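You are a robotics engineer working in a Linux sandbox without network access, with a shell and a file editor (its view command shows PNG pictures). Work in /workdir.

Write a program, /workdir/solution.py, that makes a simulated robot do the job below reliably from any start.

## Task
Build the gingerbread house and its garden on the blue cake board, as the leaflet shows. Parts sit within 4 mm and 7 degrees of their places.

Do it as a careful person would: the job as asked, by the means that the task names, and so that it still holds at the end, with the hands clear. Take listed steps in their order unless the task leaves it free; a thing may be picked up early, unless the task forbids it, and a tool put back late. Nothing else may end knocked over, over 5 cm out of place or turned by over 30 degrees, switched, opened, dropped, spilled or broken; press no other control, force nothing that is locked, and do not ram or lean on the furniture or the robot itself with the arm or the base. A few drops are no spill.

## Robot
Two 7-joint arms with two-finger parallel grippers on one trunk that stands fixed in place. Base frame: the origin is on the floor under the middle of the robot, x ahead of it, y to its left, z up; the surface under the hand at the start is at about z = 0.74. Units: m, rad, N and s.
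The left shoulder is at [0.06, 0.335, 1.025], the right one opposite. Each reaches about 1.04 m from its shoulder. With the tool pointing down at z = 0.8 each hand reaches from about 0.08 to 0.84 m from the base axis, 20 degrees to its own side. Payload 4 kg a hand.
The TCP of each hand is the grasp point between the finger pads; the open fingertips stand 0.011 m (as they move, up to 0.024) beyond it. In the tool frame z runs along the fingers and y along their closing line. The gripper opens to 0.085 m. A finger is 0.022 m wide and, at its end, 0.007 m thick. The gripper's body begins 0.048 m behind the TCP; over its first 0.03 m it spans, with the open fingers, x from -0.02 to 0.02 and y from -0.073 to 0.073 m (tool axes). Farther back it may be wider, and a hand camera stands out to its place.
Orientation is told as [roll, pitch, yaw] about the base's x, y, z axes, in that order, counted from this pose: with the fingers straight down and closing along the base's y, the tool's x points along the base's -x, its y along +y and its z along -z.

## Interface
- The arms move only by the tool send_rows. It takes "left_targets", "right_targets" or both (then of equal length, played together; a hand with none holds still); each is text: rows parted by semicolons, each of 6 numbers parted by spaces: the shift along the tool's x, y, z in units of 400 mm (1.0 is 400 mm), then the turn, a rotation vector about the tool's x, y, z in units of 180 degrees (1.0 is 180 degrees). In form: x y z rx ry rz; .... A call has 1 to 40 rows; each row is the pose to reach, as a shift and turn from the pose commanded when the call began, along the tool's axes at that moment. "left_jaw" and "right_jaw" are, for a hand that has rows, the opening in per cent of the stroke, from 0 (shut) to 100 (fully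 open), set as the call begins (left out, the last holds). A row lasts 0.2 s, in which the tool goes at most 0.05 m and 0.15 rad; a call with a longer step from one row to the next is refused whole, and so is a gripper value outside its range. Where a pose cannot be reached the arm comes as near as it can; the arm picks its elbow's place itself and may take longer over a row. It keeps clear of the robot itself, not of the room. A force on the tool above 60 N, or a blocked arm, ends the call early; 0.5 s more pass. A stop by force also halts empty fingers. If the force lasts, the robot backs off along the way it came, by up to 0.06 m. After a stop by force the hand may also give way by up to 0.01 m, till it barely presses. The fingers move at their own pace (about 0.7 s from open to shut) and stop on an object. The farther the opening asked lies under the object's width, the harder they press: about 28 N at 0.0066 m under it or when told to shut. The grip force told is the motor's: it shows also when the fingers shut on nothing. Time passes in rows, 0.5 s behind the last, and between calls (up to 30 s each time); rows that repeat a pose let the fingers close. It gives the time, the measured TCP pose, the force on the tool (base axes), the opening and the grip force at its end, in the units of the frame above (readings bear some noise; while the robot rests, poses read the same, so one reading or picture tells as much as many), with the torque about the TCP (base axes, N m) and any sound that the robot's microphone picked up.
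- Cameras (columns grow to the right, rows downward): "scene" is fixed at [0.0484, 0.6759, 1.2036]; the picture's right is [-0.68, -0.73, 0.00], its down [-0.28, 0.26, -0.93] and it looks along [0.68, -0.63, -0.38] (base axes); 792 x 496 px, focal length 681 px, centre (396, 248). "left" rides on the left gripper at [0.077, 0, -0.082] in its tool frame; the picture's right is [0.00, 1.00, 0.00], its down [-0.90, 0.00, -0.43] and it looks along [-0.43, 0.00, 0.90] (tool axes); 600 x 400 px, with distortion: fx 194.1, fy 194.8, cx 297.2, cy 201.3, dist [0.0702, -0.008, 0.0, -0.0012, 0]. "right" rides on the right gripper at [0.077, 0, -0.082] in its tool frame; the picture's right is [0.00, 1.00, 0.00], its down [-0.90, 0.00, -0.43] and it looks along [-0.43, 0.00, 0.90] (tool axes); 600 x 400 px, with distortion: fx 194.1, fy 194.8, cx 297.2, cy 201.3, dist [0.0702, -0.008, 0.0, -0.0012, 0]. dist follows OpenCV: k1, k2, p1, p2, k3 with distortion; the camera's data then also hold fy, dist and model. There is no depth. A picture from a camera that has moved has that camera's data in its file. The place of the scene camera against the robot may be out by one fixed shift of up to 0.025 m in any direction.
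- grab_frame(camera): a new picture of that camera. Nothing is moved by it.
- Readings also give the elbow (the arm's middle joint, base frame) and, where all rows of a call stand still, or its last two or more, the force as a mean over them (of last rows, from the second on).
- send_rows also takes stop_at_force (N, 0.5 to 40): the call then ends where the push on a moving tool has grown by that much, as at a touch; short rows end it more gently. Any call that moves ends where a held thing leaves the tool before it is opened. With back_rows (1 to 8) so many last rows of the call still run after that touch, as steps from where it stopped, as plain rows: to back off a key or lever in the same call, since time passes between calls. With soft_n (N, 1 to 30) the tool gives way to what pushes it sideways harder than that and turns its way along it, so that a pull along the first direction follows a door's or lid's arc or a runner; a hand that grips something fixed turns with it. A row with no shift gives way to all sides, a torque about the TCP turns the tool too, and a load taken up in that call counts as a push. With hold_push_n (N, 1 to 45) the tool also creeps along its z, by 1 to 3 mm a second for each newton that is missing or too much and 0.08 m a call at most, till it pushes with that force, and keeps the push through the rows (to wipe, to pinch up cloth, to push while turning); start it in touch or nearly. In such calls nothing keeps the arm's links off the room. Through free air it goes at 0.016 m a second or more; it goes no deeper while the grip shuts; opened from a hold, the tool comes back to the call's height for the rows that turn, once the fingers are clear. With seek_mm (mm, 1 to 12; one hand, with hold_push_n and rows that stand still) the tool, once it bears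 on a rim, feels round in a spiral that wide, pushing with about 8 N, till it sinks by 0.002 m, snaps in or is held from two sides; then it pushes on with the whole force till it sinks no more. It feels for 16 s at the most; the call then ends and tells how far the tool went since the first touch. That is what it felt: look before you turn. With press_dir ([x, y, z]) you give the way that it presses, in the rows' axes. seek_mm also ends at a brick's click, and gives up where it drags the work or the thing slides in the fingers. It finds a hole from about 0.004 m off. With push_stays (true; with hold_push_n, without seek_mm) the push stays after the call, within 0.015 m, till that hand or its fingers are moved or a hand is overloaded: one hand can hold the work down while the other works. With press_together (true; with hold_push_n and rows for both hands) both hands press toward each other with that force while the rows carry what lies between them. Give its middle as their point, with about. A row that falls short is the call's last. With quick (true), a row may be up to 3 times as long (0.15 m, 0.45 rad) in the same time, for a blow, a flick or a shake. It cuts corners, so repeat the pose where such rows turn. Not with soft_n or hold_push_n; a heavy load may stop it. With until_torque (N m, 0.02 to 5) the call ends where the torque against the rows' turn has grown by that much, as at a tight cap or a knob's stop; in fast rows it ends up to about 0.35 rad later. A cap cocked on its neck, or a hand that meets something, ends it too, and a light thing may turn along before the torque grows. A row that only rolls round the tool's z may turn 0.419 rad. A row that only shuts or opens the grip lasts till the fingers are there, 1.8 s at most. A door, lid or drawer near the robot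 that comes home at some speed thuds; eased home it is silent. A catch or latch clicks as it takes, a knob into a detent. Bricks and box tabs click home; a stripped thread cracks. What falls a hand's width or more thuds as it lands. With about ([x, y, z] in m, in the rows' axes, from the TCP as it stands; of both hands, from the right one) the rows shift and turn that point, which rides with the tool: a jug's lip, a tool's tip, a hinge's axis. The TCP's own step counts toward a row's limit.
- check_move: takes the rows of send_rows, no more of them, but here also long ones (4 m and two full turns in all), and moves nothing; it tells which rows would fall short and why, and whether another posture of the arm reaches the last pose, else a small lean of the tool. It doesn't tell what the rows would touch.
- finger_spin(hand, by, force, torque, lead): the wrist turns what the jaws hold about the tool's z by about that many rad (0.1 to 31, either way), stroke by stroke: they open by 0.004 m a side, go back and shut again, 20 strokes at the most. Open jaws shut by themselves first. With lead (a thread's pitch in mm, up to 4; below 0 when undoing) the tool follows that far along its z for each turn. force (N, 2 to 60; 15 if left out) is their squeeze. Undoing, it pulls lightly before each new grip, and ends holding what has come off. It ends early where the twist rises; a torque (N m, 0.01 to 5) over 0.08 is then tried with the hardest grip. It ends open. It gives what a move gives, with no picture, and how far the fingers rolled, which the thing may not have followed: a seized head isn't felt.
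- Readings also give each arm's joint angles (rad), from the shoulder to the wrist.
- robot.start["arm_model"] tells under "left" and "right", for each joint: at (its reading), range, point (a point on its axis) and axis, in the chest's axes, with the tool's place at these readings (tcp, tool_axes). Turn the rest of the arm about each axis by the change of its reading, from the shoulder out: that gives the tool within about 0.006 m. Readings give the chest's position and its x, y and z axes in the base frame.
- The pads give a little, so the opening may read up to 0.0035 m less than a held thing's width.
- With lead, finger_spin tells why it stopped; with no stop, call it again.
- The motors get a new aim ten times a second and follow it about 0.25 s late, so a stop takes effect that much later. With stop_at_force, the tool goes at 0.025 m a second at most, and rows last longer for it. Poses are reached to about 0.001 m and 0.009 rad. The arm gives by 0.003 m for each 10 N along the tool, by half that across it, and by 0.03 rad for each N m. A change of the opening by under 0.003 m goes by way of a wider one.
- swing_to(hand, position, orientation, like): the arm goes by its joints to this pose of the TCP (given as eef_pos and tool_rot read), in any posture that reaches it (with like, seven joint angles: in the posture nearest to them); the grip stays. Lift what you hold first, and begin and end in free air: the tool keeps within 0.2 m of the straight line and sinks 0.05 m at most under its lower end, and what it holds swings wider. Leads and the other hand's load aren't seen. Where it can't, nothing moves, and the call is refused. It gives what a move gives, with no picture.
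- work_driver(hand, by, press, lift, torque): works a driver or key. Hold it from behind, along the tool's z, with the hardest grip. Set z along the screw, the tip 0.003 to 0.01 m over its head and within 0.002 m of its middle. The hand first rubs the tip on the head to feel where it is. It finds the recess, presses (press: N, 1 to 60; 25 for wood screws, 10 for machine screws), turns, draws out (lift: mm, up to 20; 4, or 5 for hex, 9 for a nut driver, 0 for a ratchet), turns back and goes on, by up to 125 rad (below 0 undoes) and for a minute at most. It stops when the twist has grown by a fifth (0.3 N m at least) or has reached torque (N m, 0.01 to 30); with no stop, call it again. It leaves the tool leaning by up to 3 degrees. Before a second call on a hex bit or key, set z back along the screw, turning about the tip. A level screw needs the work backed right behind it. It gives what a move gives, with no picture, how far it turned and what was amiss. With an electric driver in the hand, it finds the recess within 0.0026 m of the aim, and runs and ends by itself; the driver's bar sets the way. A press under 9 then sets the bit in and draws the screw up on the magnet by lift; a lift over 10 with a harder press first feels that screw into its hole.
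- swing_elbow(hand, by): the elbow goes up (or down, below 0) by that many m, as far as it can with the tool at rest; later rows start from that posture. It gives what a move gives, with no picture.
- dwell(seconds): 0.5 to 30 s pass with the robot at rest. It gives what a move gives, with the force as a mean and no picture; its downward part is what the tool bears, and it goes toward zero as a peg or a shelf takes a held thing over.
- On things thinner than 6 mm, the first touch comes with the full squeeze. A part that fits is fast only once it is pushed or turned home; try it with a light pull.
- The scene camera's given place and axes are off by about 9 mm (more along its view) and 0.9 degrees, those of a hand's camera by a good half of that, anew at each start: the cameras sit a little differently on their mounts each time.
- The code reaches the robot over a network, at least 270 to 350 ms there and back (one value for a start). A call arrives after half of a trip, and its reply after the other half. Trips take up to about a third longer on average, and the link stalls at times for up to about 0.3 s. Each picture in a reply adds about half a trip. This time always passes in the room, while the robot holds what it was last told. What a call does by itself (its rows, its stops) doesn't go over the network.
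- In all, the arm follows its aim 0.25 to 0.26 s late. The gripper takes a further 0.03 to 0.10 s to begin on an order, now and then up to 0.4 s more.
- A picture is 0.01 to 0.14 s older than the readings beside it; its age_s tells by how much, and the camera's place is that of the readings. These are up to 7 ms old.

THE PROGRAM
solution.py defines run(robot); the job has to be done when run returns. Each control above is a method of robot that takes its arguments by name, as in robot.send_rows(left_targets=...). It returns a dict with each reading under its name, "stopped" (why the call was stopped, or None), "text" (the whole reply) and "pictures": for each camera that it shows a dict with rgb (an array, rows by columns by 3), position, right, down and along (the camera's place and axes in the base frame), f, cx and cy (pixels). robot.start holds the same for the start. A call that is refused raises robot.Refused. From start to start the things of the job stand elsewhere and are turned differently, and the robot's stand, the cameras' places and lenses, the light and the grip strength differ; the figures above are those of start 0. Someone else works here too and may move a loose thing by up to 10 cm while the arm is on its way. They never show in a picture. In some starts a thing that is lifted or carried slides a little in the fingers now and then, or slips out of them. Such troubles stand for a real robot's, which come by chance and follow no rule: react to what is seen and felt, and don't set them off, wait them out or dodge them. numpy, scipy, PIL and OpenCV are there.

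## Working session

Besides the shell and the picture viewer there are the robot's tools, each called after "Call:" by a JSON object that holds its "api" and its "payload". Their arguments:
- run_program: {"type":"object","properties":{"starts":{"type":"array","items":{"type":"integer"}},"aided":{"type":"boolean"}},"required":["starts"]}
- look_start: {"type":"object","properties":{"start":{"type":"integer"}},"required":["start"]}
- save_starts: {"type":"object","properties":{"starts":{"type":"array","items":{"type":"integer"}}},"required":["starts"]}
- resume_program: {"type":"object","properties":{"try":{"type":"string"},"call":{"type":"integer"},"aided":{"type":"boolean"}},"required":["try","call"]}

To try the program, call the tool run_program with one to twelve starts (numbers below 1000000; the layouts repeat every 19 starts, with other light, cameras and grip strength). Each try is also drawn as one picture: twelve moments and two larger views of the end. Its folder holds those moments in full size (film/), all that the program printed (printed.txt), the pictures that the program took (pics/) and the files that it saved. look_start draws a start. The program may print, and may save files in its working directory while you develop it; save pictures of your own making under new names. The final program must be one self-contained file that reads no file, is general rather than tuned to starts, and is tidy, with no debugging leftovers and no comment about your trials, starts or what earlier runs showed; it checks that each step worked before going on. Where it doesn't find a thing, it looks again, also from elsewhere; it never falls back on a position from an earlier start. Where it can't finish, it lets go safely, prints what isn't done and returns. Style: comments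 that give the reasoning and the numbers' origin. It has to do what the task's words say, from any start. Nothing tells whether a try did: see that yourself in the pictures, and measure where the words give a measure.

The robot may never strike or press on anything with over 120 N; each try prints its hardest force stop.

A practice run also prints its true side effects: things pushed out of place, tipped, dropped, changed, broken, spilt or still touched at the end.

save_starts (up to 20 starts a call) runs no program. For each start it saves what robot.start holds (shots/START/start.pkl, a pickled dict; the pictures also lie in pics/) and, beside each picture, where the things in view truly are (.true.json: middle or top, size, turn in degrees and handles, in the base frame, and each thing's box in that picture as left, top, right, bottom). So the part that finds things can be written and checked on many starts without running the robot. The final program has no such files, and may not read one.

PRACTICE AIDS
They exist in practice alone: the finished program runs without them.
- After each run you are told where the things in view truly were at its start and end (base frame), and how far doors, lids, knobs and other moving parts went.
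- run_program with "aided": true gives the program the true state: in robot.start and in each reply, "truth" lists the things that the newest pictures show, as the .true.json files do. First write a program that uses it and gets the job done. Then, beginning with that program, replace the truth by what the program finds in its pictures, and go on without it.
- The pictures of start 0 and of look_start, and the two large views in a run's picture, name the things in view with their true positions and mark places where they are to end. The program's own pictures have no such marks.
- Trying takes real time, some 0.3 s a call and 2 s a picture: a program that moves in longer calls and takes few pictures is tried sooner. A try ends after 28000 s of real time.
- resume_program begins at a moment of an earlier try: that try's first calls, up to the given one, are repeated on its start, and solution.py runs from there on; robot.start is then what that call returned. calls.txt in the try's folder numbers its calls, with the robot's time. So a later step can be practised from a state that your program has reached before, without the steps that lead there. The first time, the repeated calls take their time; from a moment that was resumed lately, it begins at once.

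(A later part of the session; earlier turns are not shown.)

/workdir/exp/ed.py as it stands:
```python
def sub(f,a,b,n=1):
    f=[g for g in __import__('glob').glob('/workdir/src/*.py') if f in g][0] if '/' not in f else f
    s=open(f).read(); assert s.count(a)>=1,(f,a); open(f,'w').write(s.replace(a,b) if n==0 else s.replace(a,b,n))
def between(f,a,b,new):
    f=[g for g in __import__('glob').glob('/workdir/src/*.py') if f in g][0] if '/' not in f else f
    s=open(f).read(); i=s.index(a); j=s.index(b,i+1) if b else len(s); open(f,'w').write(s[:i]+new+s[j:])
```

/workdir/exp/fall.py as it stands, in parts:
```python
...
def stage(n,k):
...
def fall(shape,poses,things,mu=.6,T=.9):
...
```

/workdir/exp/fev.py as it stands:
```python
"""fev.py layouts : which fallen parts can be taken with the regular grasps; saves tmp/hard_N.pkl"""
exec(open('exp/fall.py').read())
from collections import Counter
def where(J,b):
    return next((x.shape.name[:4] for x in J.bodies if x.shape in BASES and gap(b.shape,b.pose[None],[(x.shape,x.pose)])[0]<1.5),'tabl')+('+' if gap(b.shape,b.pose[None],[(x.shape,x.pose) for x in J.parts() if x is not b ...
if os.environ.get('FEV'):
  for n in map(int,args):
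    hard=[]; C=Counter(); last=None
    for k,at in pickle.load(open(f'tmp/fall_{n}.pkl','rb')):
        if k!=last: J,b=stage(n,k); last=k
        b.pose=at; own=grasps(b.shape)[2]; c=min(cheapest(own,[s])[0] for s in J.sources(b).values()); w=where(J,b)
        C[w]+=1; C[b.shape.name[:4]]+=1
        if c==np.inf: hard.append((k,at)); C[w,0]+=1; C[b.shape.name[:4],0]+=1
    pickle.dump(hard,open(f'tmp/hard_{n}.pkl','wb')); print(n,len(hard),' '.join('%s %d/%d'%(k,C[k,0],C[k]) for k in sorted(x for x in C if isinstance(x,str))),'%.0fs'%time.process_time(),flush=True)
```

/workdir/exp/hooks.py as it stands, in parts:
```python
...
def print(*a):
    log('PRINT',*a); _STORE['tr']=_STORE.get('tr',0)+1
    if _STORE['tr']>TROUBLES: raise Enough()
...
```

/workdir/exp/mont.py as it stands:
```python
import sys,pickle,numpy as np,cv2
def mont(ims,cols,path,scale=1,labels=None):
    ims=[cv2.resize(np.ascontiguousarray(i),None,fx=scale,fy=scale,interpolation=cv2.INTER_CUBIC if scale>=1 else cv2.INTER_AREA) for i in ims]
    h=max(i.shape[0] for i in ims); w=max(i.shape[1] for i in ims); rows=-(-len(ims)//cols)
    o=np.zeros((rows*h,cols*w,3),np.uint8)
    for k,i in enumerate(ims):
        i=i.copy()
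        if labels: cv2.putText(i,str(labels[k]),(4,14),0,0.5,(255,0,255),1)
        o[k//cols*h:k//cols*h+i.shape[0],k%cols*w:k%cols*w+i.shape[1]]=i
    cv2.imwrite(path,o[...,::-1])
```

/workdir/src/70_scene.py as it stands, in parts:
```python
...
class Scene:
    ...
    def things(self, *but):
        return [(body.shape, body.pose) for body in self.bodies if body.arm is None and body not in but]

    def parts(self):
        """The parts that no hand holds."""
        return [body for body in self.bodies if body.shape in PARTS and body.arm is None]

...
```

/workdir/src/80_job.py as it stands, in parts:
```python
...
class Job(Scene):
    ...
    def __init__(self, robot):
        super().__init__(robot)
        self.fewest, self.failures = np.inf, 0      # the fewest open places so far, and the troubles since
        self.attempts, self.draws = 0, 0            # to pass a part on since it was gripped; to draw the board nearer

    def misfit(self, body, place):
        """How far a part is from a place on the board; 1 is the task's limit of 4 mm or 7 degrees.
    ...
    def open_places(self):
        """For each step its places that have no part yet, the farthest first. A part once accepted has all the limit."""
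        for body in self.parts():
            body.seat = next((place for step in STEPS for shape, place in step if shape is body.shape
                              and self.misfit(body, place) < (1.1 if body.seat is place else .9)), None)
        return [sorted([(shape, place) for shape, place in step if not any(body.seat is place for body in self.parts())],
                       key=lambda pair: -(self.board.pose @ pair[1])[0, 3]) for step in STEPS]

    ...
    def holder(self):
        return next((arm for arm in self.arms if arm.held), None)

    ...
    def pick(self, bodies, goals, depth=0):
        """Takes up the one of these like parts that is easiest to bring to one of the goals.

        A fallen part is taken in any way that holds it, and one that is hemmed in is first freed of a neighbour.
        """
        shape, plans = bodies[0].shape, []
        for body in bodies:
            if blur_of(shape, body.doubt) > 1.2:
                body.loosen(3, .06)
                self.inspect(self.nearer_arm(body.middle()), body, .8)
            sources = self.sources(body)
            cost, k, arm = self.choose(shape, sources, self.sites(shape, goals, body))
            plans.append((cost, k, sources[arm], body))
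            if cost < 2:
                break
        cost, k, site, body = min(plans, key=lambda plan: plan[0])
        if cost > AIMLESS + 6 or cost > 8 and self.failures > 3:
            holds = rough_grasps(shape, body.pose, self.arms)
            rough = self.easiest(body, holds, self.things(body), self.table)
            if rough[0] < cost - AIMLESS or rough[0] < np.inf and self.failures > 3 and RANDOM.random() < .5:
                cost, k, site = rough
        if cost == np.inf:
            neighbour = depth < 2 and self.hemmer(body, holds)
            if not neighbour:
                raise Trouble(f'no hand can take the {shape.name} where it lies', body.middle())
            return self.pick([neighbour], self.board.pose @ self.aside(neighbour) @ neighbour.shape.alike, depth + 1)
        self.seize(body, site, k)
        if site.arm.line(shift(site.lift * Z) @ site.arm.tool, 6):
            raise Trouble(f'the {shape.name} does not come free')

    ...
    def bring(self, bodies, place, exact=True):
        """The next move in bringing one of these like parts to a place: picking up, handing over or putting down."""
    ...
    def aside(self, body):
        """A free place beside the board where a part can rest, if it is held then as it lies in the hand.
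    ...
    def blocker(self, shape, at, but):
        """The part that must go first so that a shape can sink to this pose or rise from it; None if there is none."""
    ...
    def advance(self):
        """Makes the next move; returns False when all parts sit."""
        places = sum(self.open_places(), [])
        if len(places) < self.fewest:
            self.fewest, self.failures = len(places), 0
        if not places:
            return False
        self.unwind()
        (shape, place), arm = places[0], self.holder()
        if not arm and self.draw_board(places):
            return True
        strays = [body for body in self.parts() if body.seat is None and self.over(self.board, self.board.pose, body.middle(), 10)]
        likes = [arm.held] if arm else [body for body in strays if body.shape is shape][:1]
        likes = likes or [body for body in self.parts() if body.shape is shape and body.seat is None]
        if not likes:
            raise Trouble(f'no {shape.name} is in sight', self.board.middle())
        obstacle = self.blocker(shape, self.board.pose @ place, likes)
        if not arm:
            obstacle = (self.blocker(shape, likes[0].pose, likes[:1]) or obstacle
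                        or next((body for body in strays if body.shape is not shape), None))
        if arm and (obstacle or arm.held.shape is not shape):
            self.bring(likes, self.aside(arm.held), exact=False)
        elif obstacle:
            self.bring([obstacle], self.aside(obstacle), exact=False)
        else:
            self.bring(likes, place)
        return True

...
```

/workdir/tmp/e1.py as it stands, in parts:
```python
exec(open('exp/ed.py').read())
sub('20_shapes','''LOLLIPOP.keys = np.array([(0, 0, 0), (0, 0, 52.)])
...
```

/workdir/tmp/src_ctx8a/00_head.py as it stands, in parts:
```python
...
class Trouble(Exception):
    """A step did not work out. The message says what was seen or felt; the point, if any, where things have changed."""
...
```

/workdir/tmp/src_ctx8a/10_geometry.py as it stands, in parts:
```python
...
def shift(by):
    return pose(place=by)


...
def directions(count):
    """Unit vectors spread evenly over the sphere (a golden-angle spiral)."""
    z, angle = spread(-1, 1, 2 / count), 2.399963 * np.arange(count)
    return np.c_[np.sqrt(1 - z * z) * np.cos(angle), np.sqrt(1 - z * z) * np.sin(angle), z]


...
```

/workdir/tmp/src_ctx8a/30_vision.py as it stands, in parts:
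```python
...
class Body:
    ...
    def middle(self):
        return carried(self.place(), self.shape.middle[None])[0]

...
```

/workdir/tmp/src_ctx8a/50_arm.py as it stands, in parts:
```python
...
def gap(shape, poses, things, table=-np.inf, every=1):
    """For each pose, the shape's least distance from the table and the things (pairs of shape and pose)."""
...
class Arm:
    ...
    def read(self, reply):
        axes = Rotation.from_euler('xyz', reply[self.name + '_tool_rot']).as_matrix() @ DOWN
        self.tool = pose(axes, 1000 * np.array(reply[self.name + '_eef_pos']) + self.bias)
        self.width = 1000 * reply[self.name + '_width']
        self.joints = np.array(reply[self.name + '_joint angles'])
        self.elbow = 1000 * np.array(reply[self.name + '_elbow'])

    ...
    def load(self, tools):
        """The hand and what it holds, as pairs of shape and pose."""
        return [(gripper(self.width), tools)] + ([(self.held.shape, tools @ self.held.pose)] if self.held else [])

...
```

```bash
cd /workdir && cat exp/dry.py exp/fall.py exp/dall.sh exp/lg.sh exp/rng.sh; ls tmp/*.pkl | head -40
```

```text
"""kinematic dry run, vision stubbed"""
exec(open('exp/dev.py').read())
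from lay import things
import resource,traceback
class Dry(FakeRobot):
    class Refused(Exception): pass
    def __init__(s,lens): super().__init__(lens); s.rows=0; s.calls=0; s.pics=0
def dry_call(a,control,**k):
    a.robot.calls+=1
    if control=='send_rows':
        r=np.array([x.split() for x in k[a.name+'_targets'].split(';')],float)*np.repeat((400,np.pi),3); a.robot.rows+=len(r)
        a.tool=a.tool@untwist(r[-1]); a.joints[6]=a.posture(a.tool)[3]; a.elbow=a.bones(a.tool)[0]
        if a.name+'_jaw' in k: a.width=k[a.name+'_jaw']*.85 or a.want
    return False
Arm.wound=lambda a:False; Arm.call=dry_call; Arm.lift_elbow=lambda a:None
Dry.check_move=lambda s,**k:{}
def dpic(a): a.robot.pics+=1; return a.view(a.tool)
Arm.picture=dpic
def measure(b,views,bodies,hint=None):
    for v in views:
        P,O,K=v.outline(b,bodies,2); S=v.slopes(b,P,O)[2]
        b.doubt=inv(inv(b.doubt)+weighed(S,np.full(len(K),1/PIXEL**2),K)@S)
    return True
fit=lambda *a,**k:[(99,1)]
credit=lambda *a:(1,1000)
Scene.audit=lambda s,v:None; Scene.follow=lambda s,*a:True; Job.recount=lambda s,*a:None
_take=Job.take
def take(s,arm,body,grip,width,*a):
    arm.want=width; T=body.place()@grip
    print('   take',arm.name,body.shape.name,'w%.0f'%width,'at',grip[:3,3].round(),'z',grip[:3,2].round(2),'y',grip[:3,1].round(1),'lean %.0f'%np.degrees(np.arccos(min(1,-T[2,2]))),'wider',a and round(a[0]),'HANDOVER %s'%T[:3,3].round() if body.arm else '',flush=True)
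    _take(s,arm,body,grip,width,*a)
Job.take=take
_low=Job.lower; Job.lower=lambda s,a,t,b:_low(s,a,t,0)
_ch=Job.choose
def ch(s,*a):
    t=time.time(); r=_ch(s,*a); VERB and print('      choose %.1f %s %.1fs'%(r[0],r[2].name,time.time()-t)); return r
Job.choose=ch
_let=Job.let_go
def let(s,arm,*a):
    b=arm.held
    if b.arm is arm and b.shape is not BOARD: print('   put',b.shape.name,'lean %.0f'%np.degrees(np.arccos(-arm.tool[2,2])),'blur %.2f'%blur_of(b.shape,b.doubt),'cost %.1f'%s.landing(arm,b.place()[None])[0],'t%.0f'%time.process_time(),flush=True)
    _let(s,arm,*a)
Job.let_go=let
def world(n):
    T=things(n); J=Job(Dry(pickle.load(open('runs/009_start0/lens.pkl','rb'))))
    for a in J.arms: a.joints=a.joints.astype(float); a.tool=J.home(a); a.elbow=a.bones(a.tool)[0]; a.joints[6]=a.posture(a.tool)[3]
    b=[t for t in T if 'board' in t['name']][0]; J.board=Body(BOARD,shift((b['centre'][0]*1000,b['centre'][1]*1000,752))@spin(b['yaw']))
    J.first_place=J.board.pose[:3,3].copy()
    x=max(carried(J.board.pose,BOARD.keys)[:,0].max()+40,900)
    J.bodies=[J.board,leaflet(shift((x,J.board.pose[1,3],740)),227)]
    d=[t for t in T if 'door' in t['name']][0]; f=sorted([t for t in T if 'fence' in t['name']],key=lambda t:-t['centre'][1]); g=[t for t in T if 'gate' in t['name']]
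    R=shift(np.r_[np.array(d['centre'][:2])*1000,748])@spin(d['yaw'])@shift((0,-130,0))
    Tr=shift(np.r_[np.array(g[0]['centre'][:2])*1000,748])@spin(g[0]['yaw']) if g else shift(np.r_[np.array(f[0]['centre'][:2])*1000,748])@spin(f[0]['yaw'])@shift((-26,-70,0))
    for sh,at in((RACK,R),(TRAY,Tr)): J.bodies+=[Body(sh,at)]+[Body(s,at@p,spreads(.3,.003)) for s,p in PACKED[sh]]
    roofs=[t for t in T if 'roof' in t['name']]
    for t in roofs: J.bodies.append(Body(ROOF,shift(np.r_[np.array(t['centre'][:2])*1000,761.6])@spin(t['yaw'])@spin(90,X),spreads(.3,.003)))
    for t in [t for t in T if 'lolli' in t['name']]: J.bodies.append(Body(LOLLIPOP,shift(np.array(t['centre'])*1000+Z*1.5)@spin(RANDOM.uniform(0,360))@spin(79,X)@shift((0,0,-32)),spreads(.3,.003)))
    c=[t for t in T if 'chim' in t['name']]; p=np.array(c[0]['centre'][:2])*1000 if c else carried(Tr,np.array([[270,100,0.]]))[0,:2]
    J.bodies.append(Body(CHIMNEY,shift((*p,740))@spin(RANDOM.uniform(0,360)) if n%2 else shift((*p,753))@spin(RANDOM.uniform(0,360))@spin(90,X)@shift((0,0,-23)),spreads(.3,.003)))
    for b in J.bodies[-3:]:
        for _ in range(200):
            if gap(b.shape,b.pose[None],[t for t in J.things(b) if b.shape is not LOLLIPOP or t[0] not in BASES]).min()>8: break
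            b.pose=shift(RANDOM.normal(0,15,3)*(1,1,0))@b.pose
    return J
def dump(J,f):
    pickle.dump(dict(b=[(b.shape.name,b.pose,b.arm and b.arm.name,b.shape.box) for b in J.bodies],a=[(a.tool,a.joints,a.elbow,a.width) for a in J.arms],r=RANDOM.bit_generator.state,f=(J.failures,J.attempts,J.fewest,J.draws)),open(f,'wb'))
def restore(f):
    p=pickle.load(open(f,'rb')); J=Job(Dry(pickle.load(open('runs/009_start0/lens.pkl','rb')))); A={a.name:a for a in J.arms}
    J.bodies=bodies_of(p['b'],A); J.board=J.bodies[0]; J.first_place=J.board.pose[:3,3]+40*X
    for b in J.bodies:
        b.doubt=spreads(.3,.003)
        if b.arm: b.arm.held=b
    for a,x in zip(J.arms,p['a']): a.tool,a.joints,a.elbow,a.width=x
    for s in PARTS: grasps(s) if s in [x for x,_ in sum(J.open_places(),[])[:1]] else 0
    RANDOM.bit_generator.state=p['r']; J.failures,J.attempts,J.fewest,J.draws=p['f']; return J
VERB=0
if __name__=='__main__':
  VERB=int(os.environ.get('V',0))
  for n in map(int,sys.argv[1:]):
    J=world(n); print('== layout',n,'missing',[s.name for s in J.missing()]); 
    for sh in J.missing(): STEPS[:]=[[p for p in st if p[0] is not sh] for st in STEPS]
    for k in range(90):
        try:
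            dump(J,f'/tmp/cur{n}.pkl')
            if not J.advance(): break
            J.failures+=.2
        except Trouble as e:
            print('   TROUBLE',e,k); J.failures+=1; os.replace(f'/tmp/cur{n}.pkl',f'/tmp/t{n}_{k}.pkl')
            if J.failures>4: break
    print('== done',n,not sum(J.open_places(),[]),'calls',J.arms[0].robot.calls,'rows',J.arms[0].robot.rows,'pics',J.arms[0].robot.pics,'cpu %.0f'%time.process_time(),'MB',resource.getrusage(0).ru_maxrss//1024)
"""fall.py layouts... : offline rigid-body drops along each part's way; saves tmp/fall_N.pkl"""
exec(open('exp/mid.py').read())
ORDER=[(s,p) for st in STEPS for s,p in st]
def stage(n,k):
    RANDOM.bit_generator.state=np.random.default_rng(n).bit_generator.state
    J=world(n); J.drawn=True
    if max((J.board.pose@p)[0,3] for _,p in ORDER)>770: J.board.pose=shift(-40*X)@J.board.pose
    for s,p in ORDER[:k]:
        b=[b for b in J.parts() if b.shape is s and b.seat is None]
        if b: b[0].pose=J.board.pose@p; b[0].seat=p
    b=[b for b in J.parts() if b.shape is ORDER[k][0] and b.seat is None]
    return J,b[0] if b else None
def field(things,lo,hi,c):
    g=[np.arange(a,b,c,dtype=np.float32) for a,b in zip(lo,hi)]; F=np.broadcast_to(np.minimum(g[2]-740,10),[len(x) for x in g]).copy()
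    for sh,at in things:
        k=carried(at,sh.corners); sl=tuple(slice(*np.searchsorted(x,(a-8,b+8))) for x,a,b in zip(g,k.min(0),k.max(0)))
        P=np.stack(np.meshgrid(*[x[s] for x,s in zip(g,sl)],indexing='ij'),-1)
        if P.size: F[sl]=np.minimum(F[sl],ndimage.map_coordinates(sh.field.astype(np.float32),np.moveaxis((carried(inv(at),P)-sh.box[0]+sh.far)/sh.cell,-1,0),order=1,mode='nearest'))
    return F
def fall(shape,poses,things,mu=.6,T=.9):
    pa=shape.patches(4.5,icing=False); com=np.average(pa['at'],0,pa['area']); S=np.vstack([pa['at']]+[s.corners(5) for s in shape.solids if isinstance(s,Prism)])-com
    r=pa['at']-com; I=np.einsum('n,nij->ij',pa['area'],dot(r,r)[:,None,None]*np.eye(3)-r[:,:,None]*r[:,None])/pa['area'].sum(); Ii=inv(I)
    p=carried(poses,com[None])[:,0]; R=poses[:,:3,:3].copy(); N=len(p); c=1.5
    lo=np.r_[p[:,:2].min(0)-150,734]; hi=np.r_[p[:,:2].max(0)+150,910]; F=field(things,lo,hi,c)
    v=RANDOM.normal(0,40,(N,3)); w=RANDOM.normal(0,3,(N,3)); dt=2e-4
    for it in range(int(T/dt)):
        if it%8==0:
            r=S@R.transpose(0,2,1); g=((r+p[:,None]-lo)/c+.5).astype(int); b,j=np.nonzero(F.take(np.ravel_multi_index(np.moveaxis(g,-1,0),F.shape,'clip'))<1.2+norm(v,axis=1)[:,None]*8*dt+norm(w,axis=1)[:,None]*.1)
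        r=np.einsum('nij,nj->ni',R[b],S[j]); q=((r+p[b]-lo)/c).T; d=ndimage.map_coordinates(F,q,order=1,mode='nearest'); m=d<0; f=np.zeros((N,3)); t=np.zeros((N,3))
        if m.any():
            bb,r,q,d=b[m],r[m],q[:,m],d[m]; n=unit((ndimage.map_coordinates(F,(q[:,:,None]+.3*np.eye(3)[:,None]),order=1,mode='nearest')-d[:,None])); cnt=np.bincount(bb,minlength=N)[bb]
            u=v[bb]+np.cross(w[bb],r); un=dot(u,n); ut=u-un[:,None]*n
            fn=np.maximum(-6e5*d-500*un,0)/cnt; ft=np.minimum(mu*fn,norm(ut,axis=1)/(6*dt*cnt)); ff=fn[:,None]*n-ft[:,None]*unit(ut)
            np.add.at(f,bb,ff); np.add.at(t,bb,np.cross(r,ff))
        v+=dt*(f-9810*Z); w+=dt*np.einsum('nij,jk,nlk,nl->ni',R,Ii,R,t); w*=1-dt*(3 if shape is LOLLIPOP else .5); p+=dt*v; R=Rotation.from_rotvec(dt*w).as_matrix()@R
    return pose(R,p)@shift(-com),norm(v,axis=1)
if os.environ.get('FALL'):
  for n in map(int,args):
    out=[]
    for k,(s,pl) in enumerate(ORDER):
        J,b=stage(n,k)
        if b is None or RANDOM.random()>1: continue
        goal=J.board.pose@pl; N=6; t=RANDOM.uniform(0,1,N)
        P=shift(b.pose[:3,3]+t[:,None]*(goal-b.pose)[:3,3]+RANDOM.normal(0,8,(N,3))*(1,1,0))@turn(t[:,None]*twist(goal@inv(b.pose))[3:])@pose(b.pose[:3,:3])
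        P=np.array([shift((headroom(s,shift(-min(carried(at,s.skin)[:,2].min()-740,0)*Z)@at,J.things(b),740,12)+RANDOM.uniform(15,60))*Z)@at for at in P])
        for at in P:
            while gap(s,at[None],J.things(b),740)[0]<5: at[2,3]+=10
        E,v=fall(s,P,J.things(b)); out+=[(k,at) for at,x in zip(E,v) if x<60]
    pickle.dump(out,open(f'tmp/fall_{n}.pkl','wb')); print(n,len(out),'%.0fs'%time.process_time(),flush=True)
#!/bin/bash
export OMP_NUM_THREADS=1 OPENBLAS_NUM_THREADS=1
cd /workdir; echo "$@" | tr ' ' '\n' | xargs -P2 -I{} sh -c 'V=1 timeout 400 python exp/dry.py {} > tmp/d{}.txt 2>&1'
for n in "$@"; do grep -H -E 'TROUBLE|== done|Error|HANDOVER|cost (inf|[4-9]\.)|choose (inf|[0-9][0-9]|[7-9]\.)' tmp/d$n.txt | cut -c5-170 | head -12; done
#!/bin/bash
# lg.sh run [pattern]
grep -v -E '^\[[^]]*\]    \. |\]   pic ' /workdir/runs/$1/log.txt | grep -E "${2:-.}" | sed -e 's/np\.float64//g; s/np\.True_/T/g; s/np\.False_/F/g; s/  */ /g; s/\[ /[/g' | cut -c1-${W:-190}
#!/bin/bash
# rng.sh run from to [exclude]
awk -F'[][ ]' -v a=$2 -v b=$3 '$2>=a && $2<=b' /workdir/runs/$1/log.txt | sed -e 's/np\.float64//g; s/  */ /g; s/ q \[[^]]*\]//; s/ r[0-9]* c[0-9]* / /; s/\[ /[/g; s/send_rows //; s/stop_at_force/saf/; s/; the commanded pose is now the measured one//' | grep -v -E "swing_elbow|${4:-XXXX}" | cut -c1-${W:-200}
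tmp/b4.pkl
tmp/b4b.pkl
tmp/cal.pkl
tmp/fall_0.pkl
tmp/fall_1.pkl
tmp/fall_12.pkl
tmp/fall_17.pkl
tmp/fall_2.pkl
tmp/fall_3.pkl
tmp/fall_4.pkl
tmp/fall_7.pkl
tmp/hard_0.pkl
tmp/hard_1.pkl
tmp/hard_12.pkl
tmp/hard_17.pkl
tmp/hard_2.pkl
tmp/hard_3.pkl
tmp/hard_4.pkl
tmp/hard_7.pkl
tmp/he.pkl
tmp/left_0.pkl
tmp/left_1.pkl
tmp/left_12.pkl
tmp/left_17.pkl
tmp/left_2.pkl
tmp/left_3.pkl
tmp/left_4.pkl
tmp/left_7.pkl
```

```bash
cd /workdir && cat exp/mid.py exp/fev2.py exp/dev.py; sed -n 168,215p src/50_arm*
```

```text
import sys; args=sys.argv[1:]; sys.argv=['x']
__name__='m'
exec(open('exp/dry.py').read())
def upto(n,steps,pull=0):
    J=world(n); J.board.pose=shift(-pull*X)@J.board.pose; J.drawn=True
    for st in STEPS[:steps]:
        for s,p in st:
            b=[b for b in J.parts() if b.shape is s and b.seat is None][0]; b.pose=J.board.pose@p; b.seat=p
    return J
exec(open('exp/fev.py').read())
for n in map(int,args):
    left=[]; last=None; cs=[]
    for k,at in pickle.load(open(f'tmp/hard_{n}.pkl','rb')):
        if k!=last: J,b=stage(n,k); last=k
        b.pose=at; G=rough_grasps(b.shape,at,J.arms,20000); c=min(cheapest(G[2],[Site(a,b.shape,at[None],J.things(b),740,G[:2])])[0] for a in J.arms)
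        cs.append('%s:%s:%d:%.1f'%(b.shape.name[:4],where(J,b),len(G[2]),c))
        if c==np.inf: left.append((k,at))
    pickle.dump(left,open(f'tmp/left_{n}.pkl','wb')); print(n,len(left),' '.join(cs),'%.0fs'%time.process_time(),flush=True)
"""offline helpers: loads src/*.py into this namespace"""
import glob,pickle,sys,time,os
for f in sorted(glob.glob('/workdir/src/*.py')): exec(compile(open(f).read(),f,'exec'))
sys.path.insert(0,'/workdir/exp')
from mont import mont
np.set_printoptions(suppress=True,linewidth=200,precision=2)
class FakeArm:
    def __init__(s,name,lens): s.name=name; s.lens=lens; s.whites=[]; s.mount=Body(None,MOUNT,spreads((6,6,9),.012)); s.side=1 if name=='left' else -1
def tool_of(l,h): return pose(Rotation.from_euler('xyz',l[h+'_tool_rot']).as_matrix()@np.diag([-1,1,-1]),np.array(l[h+'_eef_pos'])*1000)
def load(run,usecam=1):
    L=pickle.load(open(f'/workdir/runs/{run}/log.pkl','rb'))
    A={h:FakeArm(h,L['start']['pictures'][h]) for h in('left','right')}
    V=[]
    for l in L['log']:
        if l['cam']=='scene': continue
        p=l['reply']['pictures'][l['cam']]; tools={A[h]:tool_of(l['last'],h) for h in A}
        c=pose(np.array([p['right'],p['down'],p['along']]).T,np.array(p['position'])*1000)@inv(MOUNT)
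        if usecam==1: tools[A[l['cam']]]=c
        if usecam==2: tools[A[l['cam']]][:3,:3]=c[:3,:3]
        v=View(A[l['cam']],tools,{A[h]:l['last'][h+'_width']*1000 for h in A},p['rgb']); v.arm.whites.append(white_of(v.rgb)); v.tag=l['tag']; v.given=c; V.append(v)
    return A,V,L['start']['truth']
def draw(v,movers,bodies=(),scale=3,crop=True,reach=2,pad=15):
    im=cv2.resize(v.rgb,None,fx=scale,fy=scale,interpolation=cv2.INTER_CUBIC); allp=[]
    for b in movers:
        P,O,K=v.outline(b,list({*bodies,*movers}))
        if not len(P): continue
        px,w,_,_=v.slopes(b,P,O); off,cl=v.offsets(px,w,K,reach); allp.append(px)
        for p,o,c,wi in zip(px,off,cl,w):
            q=tuple(np.round((p+.5)*scale-.5).astype(int).tolist())
            cv2.circle(im,q,1,(0,255,0) if c>.3 and abs(o)<1 else (0,255,255) if c>.3 else (255,0,255),-1)
    if crop and allp:
        a=np.vstack(allp); lo=np.maximum(a.min(0)-pad,0).astype(int)*scale; hi=(a.max(0)+pad).astype(int)*scale; im=im[lo[1]:hi[1],lo[0]:hi[0]]
    return im
def fitto(im,w,h):
    s=min(w/im.shape[1],h/im.shape[0]); return cv2.resize(im,None,fx=s,fy=s,interpolation=cv2.INTER_AREA if s<1 else cv2.INTER_CUBIC)
def ortho(v,at,ur,vr,res,step=10):
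    U,W=np.meshgrid(np.arange(*ur,res),np.arange(vr[1],vr[0],-res))
    uv=v.pixels(carried(inv(v.camera)@at,np.stack([U,W,0*U],-1)))[0].astype(np.float32)
    im=cv2.remap(v.rgb,uv[...,0],uv[...,1],cv2.INTER_CUBIC)
    for a in range(-(-ur[0]//step)*step,ur[1],step):
        x=round((a-ur[0])/res)
        if a%(2*step)==0: cv2.putText(im,str(a),(x-10,10),0,.35,(0,0,255),1)
        for b in range(-(-vr[0]//step)*step,vr[1],step):
            y=round((vr[1]-b)/res); cv2.circle(im,(x,y),1,(255,0,255) if (a%50 or b%50) else (0,255,0),-1)
    for b in range(-(-vr[0]//(2*step))*2*step,vr[1],2*step): cv2.putText(im,str(b),(0,round((vr[1]-b)/res)+4),0,.35,(0,0,255),1)
    return im
def tpose(t): return shift(np.array(t['centre'])*1000)@spin(t['yaw'])
def cal(run):
    A,V,T=load(run); bp,M=pickle.load(open('/workdir/tmp/cal.pkl','rb'))[run,1]
    for h in A: A[h].mount.pose=M[h]
    return A,V,T,Body(BOARD,bp)
def resid(v,b,bodies=(),reach=2):
    P,O,K=v.outline(b,list({*bodies,b}))
    if not len(P): return np.zeros((0,9))
    px,w,J,_=v.slopes(b,P,O); off,cl=v.offsets(px,w,K,reach); sc=norm(J[:,:3],axis=1)
    return np.c_[P,O,K,off/sc,sc][(cl>.3)&(np.abs(off)<1.6)]
SH={'gingerbread wall':WALL,'gingerbread door gable':DOOR,'gingerbread window gable':WINDOW,'forked tree half':FORKED,'pointed tree half':POINTED,'gingerbread fence':FENCE,'gingerbread gate':GATE}
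def plates(T): return [Body(SH[t['name']],tpose(t)@shift((0,0,-SH[t['name']].box[1,2]/2)),spreads(3,.03)) for t in T if t['name'] in SH]
def racks(T):
    w=sorted([t for t in T if t['name']=='gingerbread wall'],key=lambda t:t['centre'][0])[0]; g=[t for t in T if 'gate' in t['name']][0]
    return [Body(RACK,tpose(w)@shift((0,0,-28))),Body(TRAY,tpose(g)@shift((0,0,-22.5)))]
NAMED={s.name:s for s in PARTS+[BOARD,RACK,TRAY]}
class FakeRobot:
    def __init__(s,lens):
        s.start={'pictures':lens,'chest position':[0,0,1.025]}
        for h,sd in(('left',1),('right',-1)):
            s.start.update({h+'_tool_rot':[0,0,0],h+'_eef_pos':[.4,.47*sd,1.],h+'_width':.085,h+'_joint angles':[0]*7,h+'_elbow':[0,0,0]})
def bodies_of(snap,A):
    out=[]
    for name,at,arm,box in snap:
        if name=='leaflet': b=leaflet(at,box[1,1])
        elif name in NAMED: b=Body(NAMED[name],at,spreads(3,.03))
        else: continue
        b.arm=A.get(arm); out.append(b)
    return out
def vload(run,which=None):
    d=glob.glob(f'/workdir/runs/{run}')[0]; R=FakeRobot(pickle.load(open(d+'/lens.pkl','rb')))
    A={h:Arm(R,h) for h in('left','right')}; A['left'].other=A['right']; A['right'].other=A['left']
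    F=sorted(glob.glob(d+'/v[0-9]*.pkl')); V={}
    last=pickle.load(open(F[-1],'rb')); mounts=pickle.load(open(d+'/end.pkl','rb'))['mounts'] if os.path.exists(d+'/end.pkl') else last['mounts']
    for h in A: A[h].mount.pose=mounts[h]
    for f in F:
        n=int(os.path.basename(f)[1:-4])
        if which is not None and n not in which: continue
        p=pickle.load(open(f,'rb')); v=View(A[p['arm']],{A[h]:t for h,t in p['tools'].items()},{A[h]:w for h,w in p['widths'].items()},p['rgb'])
        v.arm.whites.append(p['white']); v.n=n; v.truth=p['truth']; v.bodies=bodies_of(p['bodies'],A); V[n]=v
    return A,V
def wload(run,A,name='end.pkl'):
    p=pickle.load(open(f'/workdir/runs/{run}/{name}','rb')); return bodies_of(p['bodies'] if isinstance(p,dict) else p,A)
        # A nearly straight wrist may turn over, so a way with more bend in it is looked for first.
        for least, stops in ((least, stops) for least in (min(.4, *self.posture(ends)[2] - .05), .17) for stops in corners()):
            legs, roll = [], self.joints[6]
            for a, b in zip(stops, stops[1:]):
                # The last joint cannot go all the way round, so of the two ways to roll only one is open.
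                for rounds in (0, 1, -1):
                    leg = self.within(sweep(a, b, 17, .065, rounds))
                    length, twirl, bend, rolls = self.posture(leg)
                    rolls = np.unwrap(np.r_[roll, rolls])[1:]
                    if abs(rolls[-1]) < np.pi:
                        break
                roll = rolls[-1]
                sound = (length > 265) & (length < np.inf) & (abs(twirl) < 2.7) & (bend > least) & (bend < 1.97)
                if not np.all(sound | (norm(leg[:, :3, 3] - start[:3, 3], axis=1) < 30) & (self.strain(start) == np.inf)):
                    break
                legs.append(leg)
            else:
                # What is carried may slide down in the fingers, so it passes over things with 15 mm to spare.
                tried = legs + [shift(-15 * Z) @ leg[2:-2] for leg in legs[1:-1] if self.held and len(leg) > 4]
                if all(free(leg, every) for every in (7, 1) for leg in tried):
                    return [leg[(len(leg) - 1) % 2::2] for leg in legs]
        return None

    def within(self, tools):
        """The poses, drawn toward the shoulder where they are out of reach, and away where the elbow falls back."""
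        for _ in range(3):
            elbow, wrist = (point - self.shoulder for point in self.bones(tools))
            outward = unit(wrist * (1, 1, 0))
            tools = shift(outward * np.maximum(AHEAD + 4 - dot(elbow, outward), 0)[..., None]
                          - unit(wrist) * np.maximum(norm(wrist, axis=-1, keepdims=True) - REACH - 3, 0)) @ tools
        return tools

    # Moving. Rows count from the commanded pose, which the robot does not tell.

    @property
    def aim(self):
        return shift(self.slack) @ self.tool

    def rows(self, poses):
        numbers = twist(inv(self.aim) @ np.array(poses)) / np.repeat((400, np.pi), 3)
        return {self.name + '_targets': ';'.join(' '.join(f'{n:.6f}' for n in row) for row in numbers)}

    def send(self, poses, **options):
        """Moves through the poses; returns whether a force stopped it. A Kalman filter keeps track of the commanded place."""
        way = norm((poses[-1] - self.aim)[:3, 3])
        unsure = self.unsure + (way / 150) ** 2 + .01
        stopped = self.call('send_rows', **self.rows(poses), **options)
        miss = (poses[-1] - self.tool)[:3, 3]
```

```bash
cd /workdir && cat > exp/fdry.py <<'EOF'
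exec(open('exp/fall.py').read())
kind=args[0]
import io,contextlib
for n in map(int,args[1:]):
    cases=pickle.load(open(f'tmp/{kind}_{n}.pkl','rb'))
    if kind=='hard': cases=cases[::4]
    for k,at in cases:
        J,b=stage(n,k); b.pose=at; J.draws=9; t0=time.process_time()
        goal=len(sum(J.open_places(),[]))-1; buf=io.StringIO(); ok=False
        with contextlib.redirect_stdout(buf):
            for it in range(40):
                try:
                    J.advance(); J.failures+=.2
                except Trouble as e:
                    print('   TROUBLE',e); J.failures+=1
                except Exception: print(traceback.format_exc()); break
                if len(sum(J.open_places(),[]))<=goal and not J.holder(): ok=True; break
                if J.failures>8: break
        txt=buf.getvalue(); open(f'tmp/fd_{kind}_{n}_{k}.txt','a').write(txt+'\n======\n')
        print(n,k,b.shape.name,'OK' if ok else 'FAIL','moves',it+1,'takes',txt.count('take '),'hand',txt.count('HANDOVER'),'tr',txt.count('TROUBLE'),'exc',txt.count('Traceback'),'%.0fs'%(time.process_time()-t0),flush=True)
EOF
export OMP_NUM_THREADS=1 OPENBLAS_NUM_THREADS=1; rm -f tmp/fd_*; (timeout 560 python exp/fdry.py left 0 1 2 3 4 7 12 17 > tmp/a.txt 2>&1 &) ; timeout 560 python exp/fdry.py hard 0 1 2 3 4 7 12 17 > tmp/b.txt 2>&1; cat tmp/a.txt; echo; cat tmp/b.txt
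```

```text
0 11 lollipop FAIL moves 40 takes 20 hand 0 tr 0 exc 0 36s
2 10 pointed tree half FAIL moves 40 takes 20 hand 0 tr 0 exc 0 22s
2 11 lollipop FAIL moves 40 takes 20 hand 0 tr 0 exc 0 13s
2 11 lollipop OK moves 10 takes 6 hand 2 tr 0 exc 0 45s
2 11 lollipop FAIL moves 40 takes 20 hand 0 tr 0 exc 0 22s
2 12 lollipop FAIL moves 40 takes 20 hand 0 tr 0 exc 0 20s
2 12 lollipop OK moves 4 takes 2 hand 0 tr 0 exc 0 46s
<string>:41: RuntimeWarning: invalid value encountered in arccos

0 2 door gable OK moves 2 takes 1 hand 0 tr 0 exc 0 9s
0 8 forked tree half OK moves 3 takes 2 hand 1 tr 0 exc 0 9s
0 10 pointed tree half OK moves 3 takes 2 hand 1 tr 0 exc 0 11s
0 10 pointed tree half OK moves 3 takes 2 hand 1 tr 0 exc 0 7s
0 12 lollipop OK moves 3 takes 2 hand 1 tr 0 exc 0 22s
1 2 door gable OK moves 3 takes 2 hand 1 tr 0 exc 0 10s
1 9 pointed tree half OK moves 2 takes 1 hand 0 tr 0 exc 0 2s
1 11 lollipop OK moves 3 takes 2 hand 1 tr 0 exc 0 18s
2 1 wall OK moves 3 takes 2 hand 1 tr 0 exc 0 7s
2 7 forked tree half OK moves 2 takes 1 hand 0 tr 0 exc 0 1s
2 10 pointed tree half FAIL moves 40 takes 20 hand 0 tr 0 exc 0 19s
2 11 lollipop FAIL moves 40 takes 20 hand 0 tr 0 exc 0 22s
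2 14 fence OK moves 4 takes 3 hand 2 tr 0 exc 0 10s
3 0 wall OK moves 2 takes 1 hand 0 tr 0 exc 0 3s
3 9 pointed tree half FAIL moves 40 takes 20 hand 0 tr 0 exc 0 21s
<string>:41: RuntimeWarning: invalid value encountered in arccos
```

```bash
cd /workdir && head -8 tmp/fd_left_0_11.txt; head -8 tmp/fd_left_2_10.txt; head -6 tmp/fd_left_2_11.txt;  head -6 tmp/fd_left_2_12.txt; ps aux | grep fdry | head -3
```

```text
   take left chimney w24 at [-0. -3. 53.] z [ 0.    0.26 -0.97] y [1. 0. 0.] lean 15 wider 0 
   put chimney lean 15 blur 1.49 cost 0.1 t7
   take left chimney w24 at [-0. -1. 60.] z [ 0.    0.26 -0.97] y [1. 0. 0.] lean 15 wider 0 
   put chimney lean 15 blur 1.27 cost 0.1 t8
   take left chimney w24 at [-0. -1. 60.] z [ 0.    0.26 -0.97] y [1. 0. 0.] lean 15 wider 0 
   put chimney lean 15 blur 1.09 cost 0.1 t9
   take left chimney w24 at [-0. -1. 60.] z [ 0.    0.26 -0.97] y [1. 0. 0.] lean 15 wider 0 
   put chimney lean 15 blur 1.09 cost 0.1 t9
   take left chimney w26 at [ 5.  0. 56.] z [-0.13  0.   -0.99] y [0. 1. 0.] lean 8 wider 0 
   put chimney lean 8 blur 0.80 cost 0.0 t38
   take left chimney w24 at [-0. -1. 60.] z [ 0.    0.26 -0.97] y [1. 0. 0.] lean 15 wider 0 
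   put chimney lean 15 blur 0.65 cost 0.1 t39
   take left chimney w26 at [-1.  0. 56.] z [-0.13  0.   -0.99] y [0. 1. 0.] lean 7 wider 0 
   put chimney lean 8 blur 1.11 cost 0.0 t40
   take right chimney w24 at [-0.  8. 60.] z [ 0.   -0.26 -0.97] y [1. 0. 0.] lean 15 wider 0 
   put chimney lean 15 blur 0.87 cost 0.6 t42
   take left chimney w26 at [ 5.  0. 56.] z [-0.13  0.   -0.99] y [0. 1. 0.] lean 8 wider 0 
   put chimney lean 8 blur 0.73 cost 0.0 t60
   take left chimney w24 at [-0. -1. 60.] z [ 0.    0.26 -0.97] y [1. 0. 0.] lean 15 wider 0 
   put chimney lean 15 blur 0.65 cost 0.1 t61
   take left chimney w26 at [-1.  0. 56.] z [-0.13  0.   -0.99] y [0. 1. 0.] lean 7 wider 0 
   put chimney lean 8 blur 1.06 cost 0.0 t62
   take left chimney w26 at [ 5.  0. 56.] z [-0.13  0.   -0.99] y [0. 1. 0.] lean 8 wider 0 
   put chimney lean 8 blur 0.73 cost 0.0 t141
   take left chimney w24 at [-0. -1. 60.] z [ 0.    0.26 -0.97] y [1. 0. 0.] lean 15 wider 0 
   put chimney lean 15 blur 0.65 cost 0.1 t142
   take left chimney w26 at [-1.  0. 56.] z [-0.13  0.   -0.99] y [0. 1. 0.] lean 7 wider 0 
   put chimney lean 8 blur 1.06 cost 0.0 t143
agent     8309  0.0  0.0   4320  2692 ?        S    02:02   0:00 grep fdry
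```

```bash
cd /workdir && cat > tmp/e.py <<'EOF'
exec(open('exp/ed.py').read())
f='src/80_job.py'
sub(f,"""to draw the board nearer
""","""to draw the board nearer
        self.hemmed = None                          # the part for whose sake its neighbours are being taken away
""")
sub(f,"""                raise Trouble(f'no hand can take the {shape.name} where it lies', body.middle())
""","""                raise Trouble(f'no hand can take the {shape.name} where it lies', body.middle())
            self.hemmed = self.hemmed or body
""")
sub(f,"""        strays = [body for""","""        if self.hemmed in self.parts():
            body = arm.held if arm else self.hemmed
            self.bring([body], self.aside(body), exact=False)
            return True
        self.hemmed = None
        strays = [body for""")
EOF
python tmp/e.py; export OMP_NUM_THREADS=1 OPENBLAS_NUM_THREADS=1; rm -f tmp/fd_*; (timeout 560 python exp/fdry.py left 0 1 2 3 4 7 12 17 > tmp/a.txt 2>&1 &) ; timeout 560 python exp/fdry.py hard 2 3 4 7 12 17 > tmp/b.txt 2>&1; cat tmp/a.txt; echo; cat tmp/b.txt
```

```text
0 11 lollipop FAIL moves 40 takes 20 hand 0 tr 0 exc 0 28s
2 10 pointed tree half FAIL moves 40 takes 20 hand 0 tr 0 exc 0 12s
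2 11 lollipop FAIL moves 40 takes 20 hand 0 tr 0 exc 0 12s
2 11 lollipop OK moves 8 takes 4 hand 0 tr 0 exc 0 43s
2 11 lollipop FAIL moves 40 takes 20 hand 0 tr 0 exc 0 23s
2 12 lollipop FAIL moves 40 takes 20 hand 0 tr 0 exc 0 22s
2 12 lollipop OK moves 8 takes 4 hand 0 tr 0 exc 0 47s
<string>:41: RuntimeWarning: invalid value encountered in arccos
3 13 gate OK moves 8 takes 4 hand 0 tr 0 exc 0 39s
3 13 gate OK moves 8 takes 4 hand 0 tr 0 exc 0 23s
7 11 lollipop FAIL moves 40 takes 20 hand 0 tr 0 exc 0 13s
7 11 lollipop FAIL moves 40 takes 20 hand 0 tr 0 exc 0 14s
17 13 gate OK moves 13 takes 6 hand 0 tr 1 exc 0 43s
17 15 fence OK moves 13 takes 7 hand 1 tr 0 exc 0 18s

2 1 wall OK moves 3 takes 2 hand 1 tr 0 exc 0 16s
2 7 forked tree half OK moves 2 takes 1 hand 0 tr 0 exc 0 3s
2 10 pointed tree half FAIL moves 40 takes 20 hand 0 tr 0 exc 0 13s
2 11 lollipop FAIL moves 40 takes 20 hand 0 tr 0 exc 0 12s
2 14 fence OK moves 4 takes 3 hand 2 tr 0 exc 0 7s
3 0 wall OK moves 2 takes 1 hand 0 tr 0 exc 0 2s
3 9 pointed tree half FAIL moves 40 takes 20 hand 0 tr 0 exc 0 12s
<string>:41: RuntimeWarning: invalid value encountered in arccos
3 13 gate OK moves 8 takes 4 hand 0 tr 0 exc 0 36s
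3 15 fence FAIL moves 40 takes 20 hand 0 tr 0 exc 0 219s
4 8 forked tree half OK moves 4 takes 3 hand 2 tr 0 exc 0 7s
7 8 forked tree half OK moves 4 takes 3 hand 2 tr 0 exc 0 6s
7 10 pointed tree half OK moves 4 takes 3 hand 2 tr 0 exc 0 7s
12 0 wall OK moves 2 takes 1 hand 0 tr 0 exc 0 2s
12 2 door gable OK moves 3 takes 2 hand 1 tr 0 exc 0 5s
12 13 gate OK moves 4 takes 2 hand 0 tr 0 exc 0 8s
17 3 window gable OK moves 3 takes 2 hand 1 tr 0 exc 0 9s
17 13 gate OK moves 13 takes 6 hand 0 tr 1 exc 0 38s
```

```bash
cd /workdir && head -8 tmp/fd_left_0_11.txt; head -8 tmp/fd_left_2_10.txt; head -6 tmp/fd_left_7_11.txt;  head -12 tmp/fd_hard_3_15.txt; head -6 tmp/fd_hard_3_9.txt
```

```text
   take left chimney w24 at [-0. -3. 53.] z [ 0.    0.26 -0.97] y [1. 0. 0.] lean 15 wider 0 
   put chimney lean 15 blur 1.49 cost 0.1 t7
   take left chimney w24 at [-0. -1. 60.] z [ 0.    0.26 -0.97] y [1. 0. 0.] lean 15 wider 0 
   put chimney lean 15 blur 1.27 cost 0.1 t8
   take left chimney w24 at [-0. -1. 60.] z [ 0.    0.26 -0.97] y [1. 0. 0.] lean 15 wider 0 
   put chimney lean 15 blur 1.09 cost 0.1 t9
   take left chimney w24 at [-0. -1. 60.] z [ 0.    0.26 -0.97] y [1. 0. 0.] lean 15 wider 0 
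   put chimney lean 15 blur 1.09 cost 0.1 t10
   take left chimney w26 at [ 5.  0. 56.] z [-0.13  0.   -0.99] y [0. 1. 0.] lean 8 wider 0 
   put chimney lean 8 blur 0.80 cost 0.0 t29
   take left chimney w24 at [-0. -1. 60.] z [ 0.    0.26 -0.97] y [1. 0. 0.] lean 15 wider 0 
   put chimney lean 15 blur 0.65 cost 0.1 t30
   take left chimney w26 at [-1.  0. 56.] z [-0.13  0.   -0.99] y [0. 1. 0.] lean 7 wider 0 
   put chimney lean 8 blur 1.11 cost 0.0 t30
   take right chimney w24 at [-0.  8. 60.] z [ 0.   -0.26 -0.97] y [1. 0. 0.] lean 15 wider 0 
   put chimney lean 15 blur 0.87 cost 0.6 t31
   take left chimney w26 at [-3.  0. 56.] z [ 0. -0. -1.] y [0. 1. 0.] lean 0 wider 0 
   put chimney lean 0 blur 1.27 cost 0.0 t250
   take right chimney w26 at [-1.  0. 56.] z [-0.13  0.   -0.99] y [0. 1. 0.] lean 8 wider 0 
   put chimney lean 7 blur 1.07 cost 0.0 t250
   take left chimney w24 at [-0.  3. 55.] z [ 0.  0. -1.] y [-1. -0. -0.] lean 0 wider 0 
   put chimney lean 0 blur 0.56 cost 0.0 t251
   take left lollipop w23 at [  7. -20.  56.] z [-0.34  0.92 -0.17] y [ 0.9  0.3 -0.3] lean 80 wider 0 
   put lollipop lean 80 blur 0.97 cost 5.5 t119
   take right lollipop w23 at [11. -4. 64.] z [-0.64  0.25 -0.73] y [-0.8 -0.3  0.6] lean 43 wider 0 
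   put lollipop lean 43 blur 0.63 cost 1.1 t136
   take left lollipop w23 at [ -5. -19.  61.] z [ 0.22  0.89 -0.41] y [ 0.4 -0.5 -0.8] lean 66 wider 0 
   put lollipop lean 66 blur 0.44 cost 2.4 t144
   take right lollipop w23 at [ 16. -11.  60.] z [-0.77  0.53 -0.36] y [0.5 0.8 0.2] lean 69 wider 0 
   put lollipop lean 69 blur 0.73 cost 2.3 t151
   take left lollipop w23 at [ -0. -19.  61.] z [ 0.02  0.9  -0.44] y [ 0.6 -0.4 -0.7] lean 64 wider 0 
   put lollipop lean 64 blur 0.91 cost 2.5 t159
   take right lollipop w23 at [ 16. -13.  57.] z [-0.75  0.62 -0.23] y [ 0.6  0.8 -0. ] lean 77 wider 0 
   put lollipop lean 77 blur 0.54 cost 2.8 t174
   take right chimney w26 at [ 3.  0. 56.] z [ 0. -0. -1.] y [-0. -1.  0.] lean 0 wider 0 
   put chimney lean 0 blur 0.70 cost 0.0 t56
   take left chimney w24 at [-0. -3. 55.] z [ 0.  0. -1.] y [1. 0. 0.] lean 0 wider 0 
   put chimney lean 0 blur 0.59 cost 0.0 t57
   take left chimney w24 at [-0.  3. 55.] z [ 0.  0. -1.] y [-1. -0. -0.] lean 0 wider 0 
   put chimney lean 0 blur 0.76 cost 0.0 t58
```

```bash
cd /workdir && cat > tmp/cnt.py <<'EOF'
exec(open('exp/fall.py').read())
from collections import Counter
C=Counter(); tot=0; ok=0
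for n in (0,1,2,3,4,7,12,17):
    last=None
    for k,at in pickle.load(open(f'tmp/fall_{n}.pkl','rb')):
        if k!=last: J,b=stage(n,k); last=k
        b.pose=at; tot+=1
        o=J.blocker(b.shape,at,[b])
        if o:
            th=[(x.shape,x.pose) for x in J.parts() if x is not b]
            D=directions(200); D=D[D[:,2]>.15]; D=D[np.argsort(-D[:,2])]
            g=[gap(b.shape,shift(np.outer(np.arange(2,100,4),d))@at,J.things(b)).min() for d in D]
            best=[d[2] for d,x in zip(D,g) if x>-1]
            C[b.shape.name[:7],o.shape.name[:7],o.seat is not None,round(best[0],1) if best else None]+=1
print(tot,sum(C.values())); 
for k,v in sorted(C.items(),key=str): print(k,v)
EOF
OMP_NUM_THREADS=1 python tmp/cnt.py
```

```text
754 38
('chimney', 'roof pa', True, np.float64(0.6)) 1
('fence', 'chimney', True, None) 2
('fence', 'chimney', True, np.float64(0.2)) 1
('fence', 'chimney', True, np.float64(0.5)) 1
('fence', 'chimney', True, np.float64(0.9)) 1
('fence', 'chimney', True, np.float64(1.0)) 4
('fence', 'lollipo', True, np.float64(0.9)) 2
('fence', 'lollipo', True, np.float64(1.0)) 4
('gate', 'chimney', True, None) 1
('gate', 'chimney', True, np.float64(0.8)) 1
('gate', 'chimney', True, np.float64(1.0)) 1
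('gate', 'lollipo', True, np.float64(1.0)) 2
('lollipo', 'chimney', True, np.float64(0.6)) 1
('lollipo', 'chimney', True, np.float64(0.9)) 2
('lollipo', 'chimney', True, np.float64(1.0)) 7
('lollipo', 'fence', False, np.float64(1.0)) 1
('pointed', 'chimney', True, None) 1
('pointed', 'chimney', True, np.float64(1.0)) 4
('wall', 'door ga', False, np.float64(1.0)) 1
```

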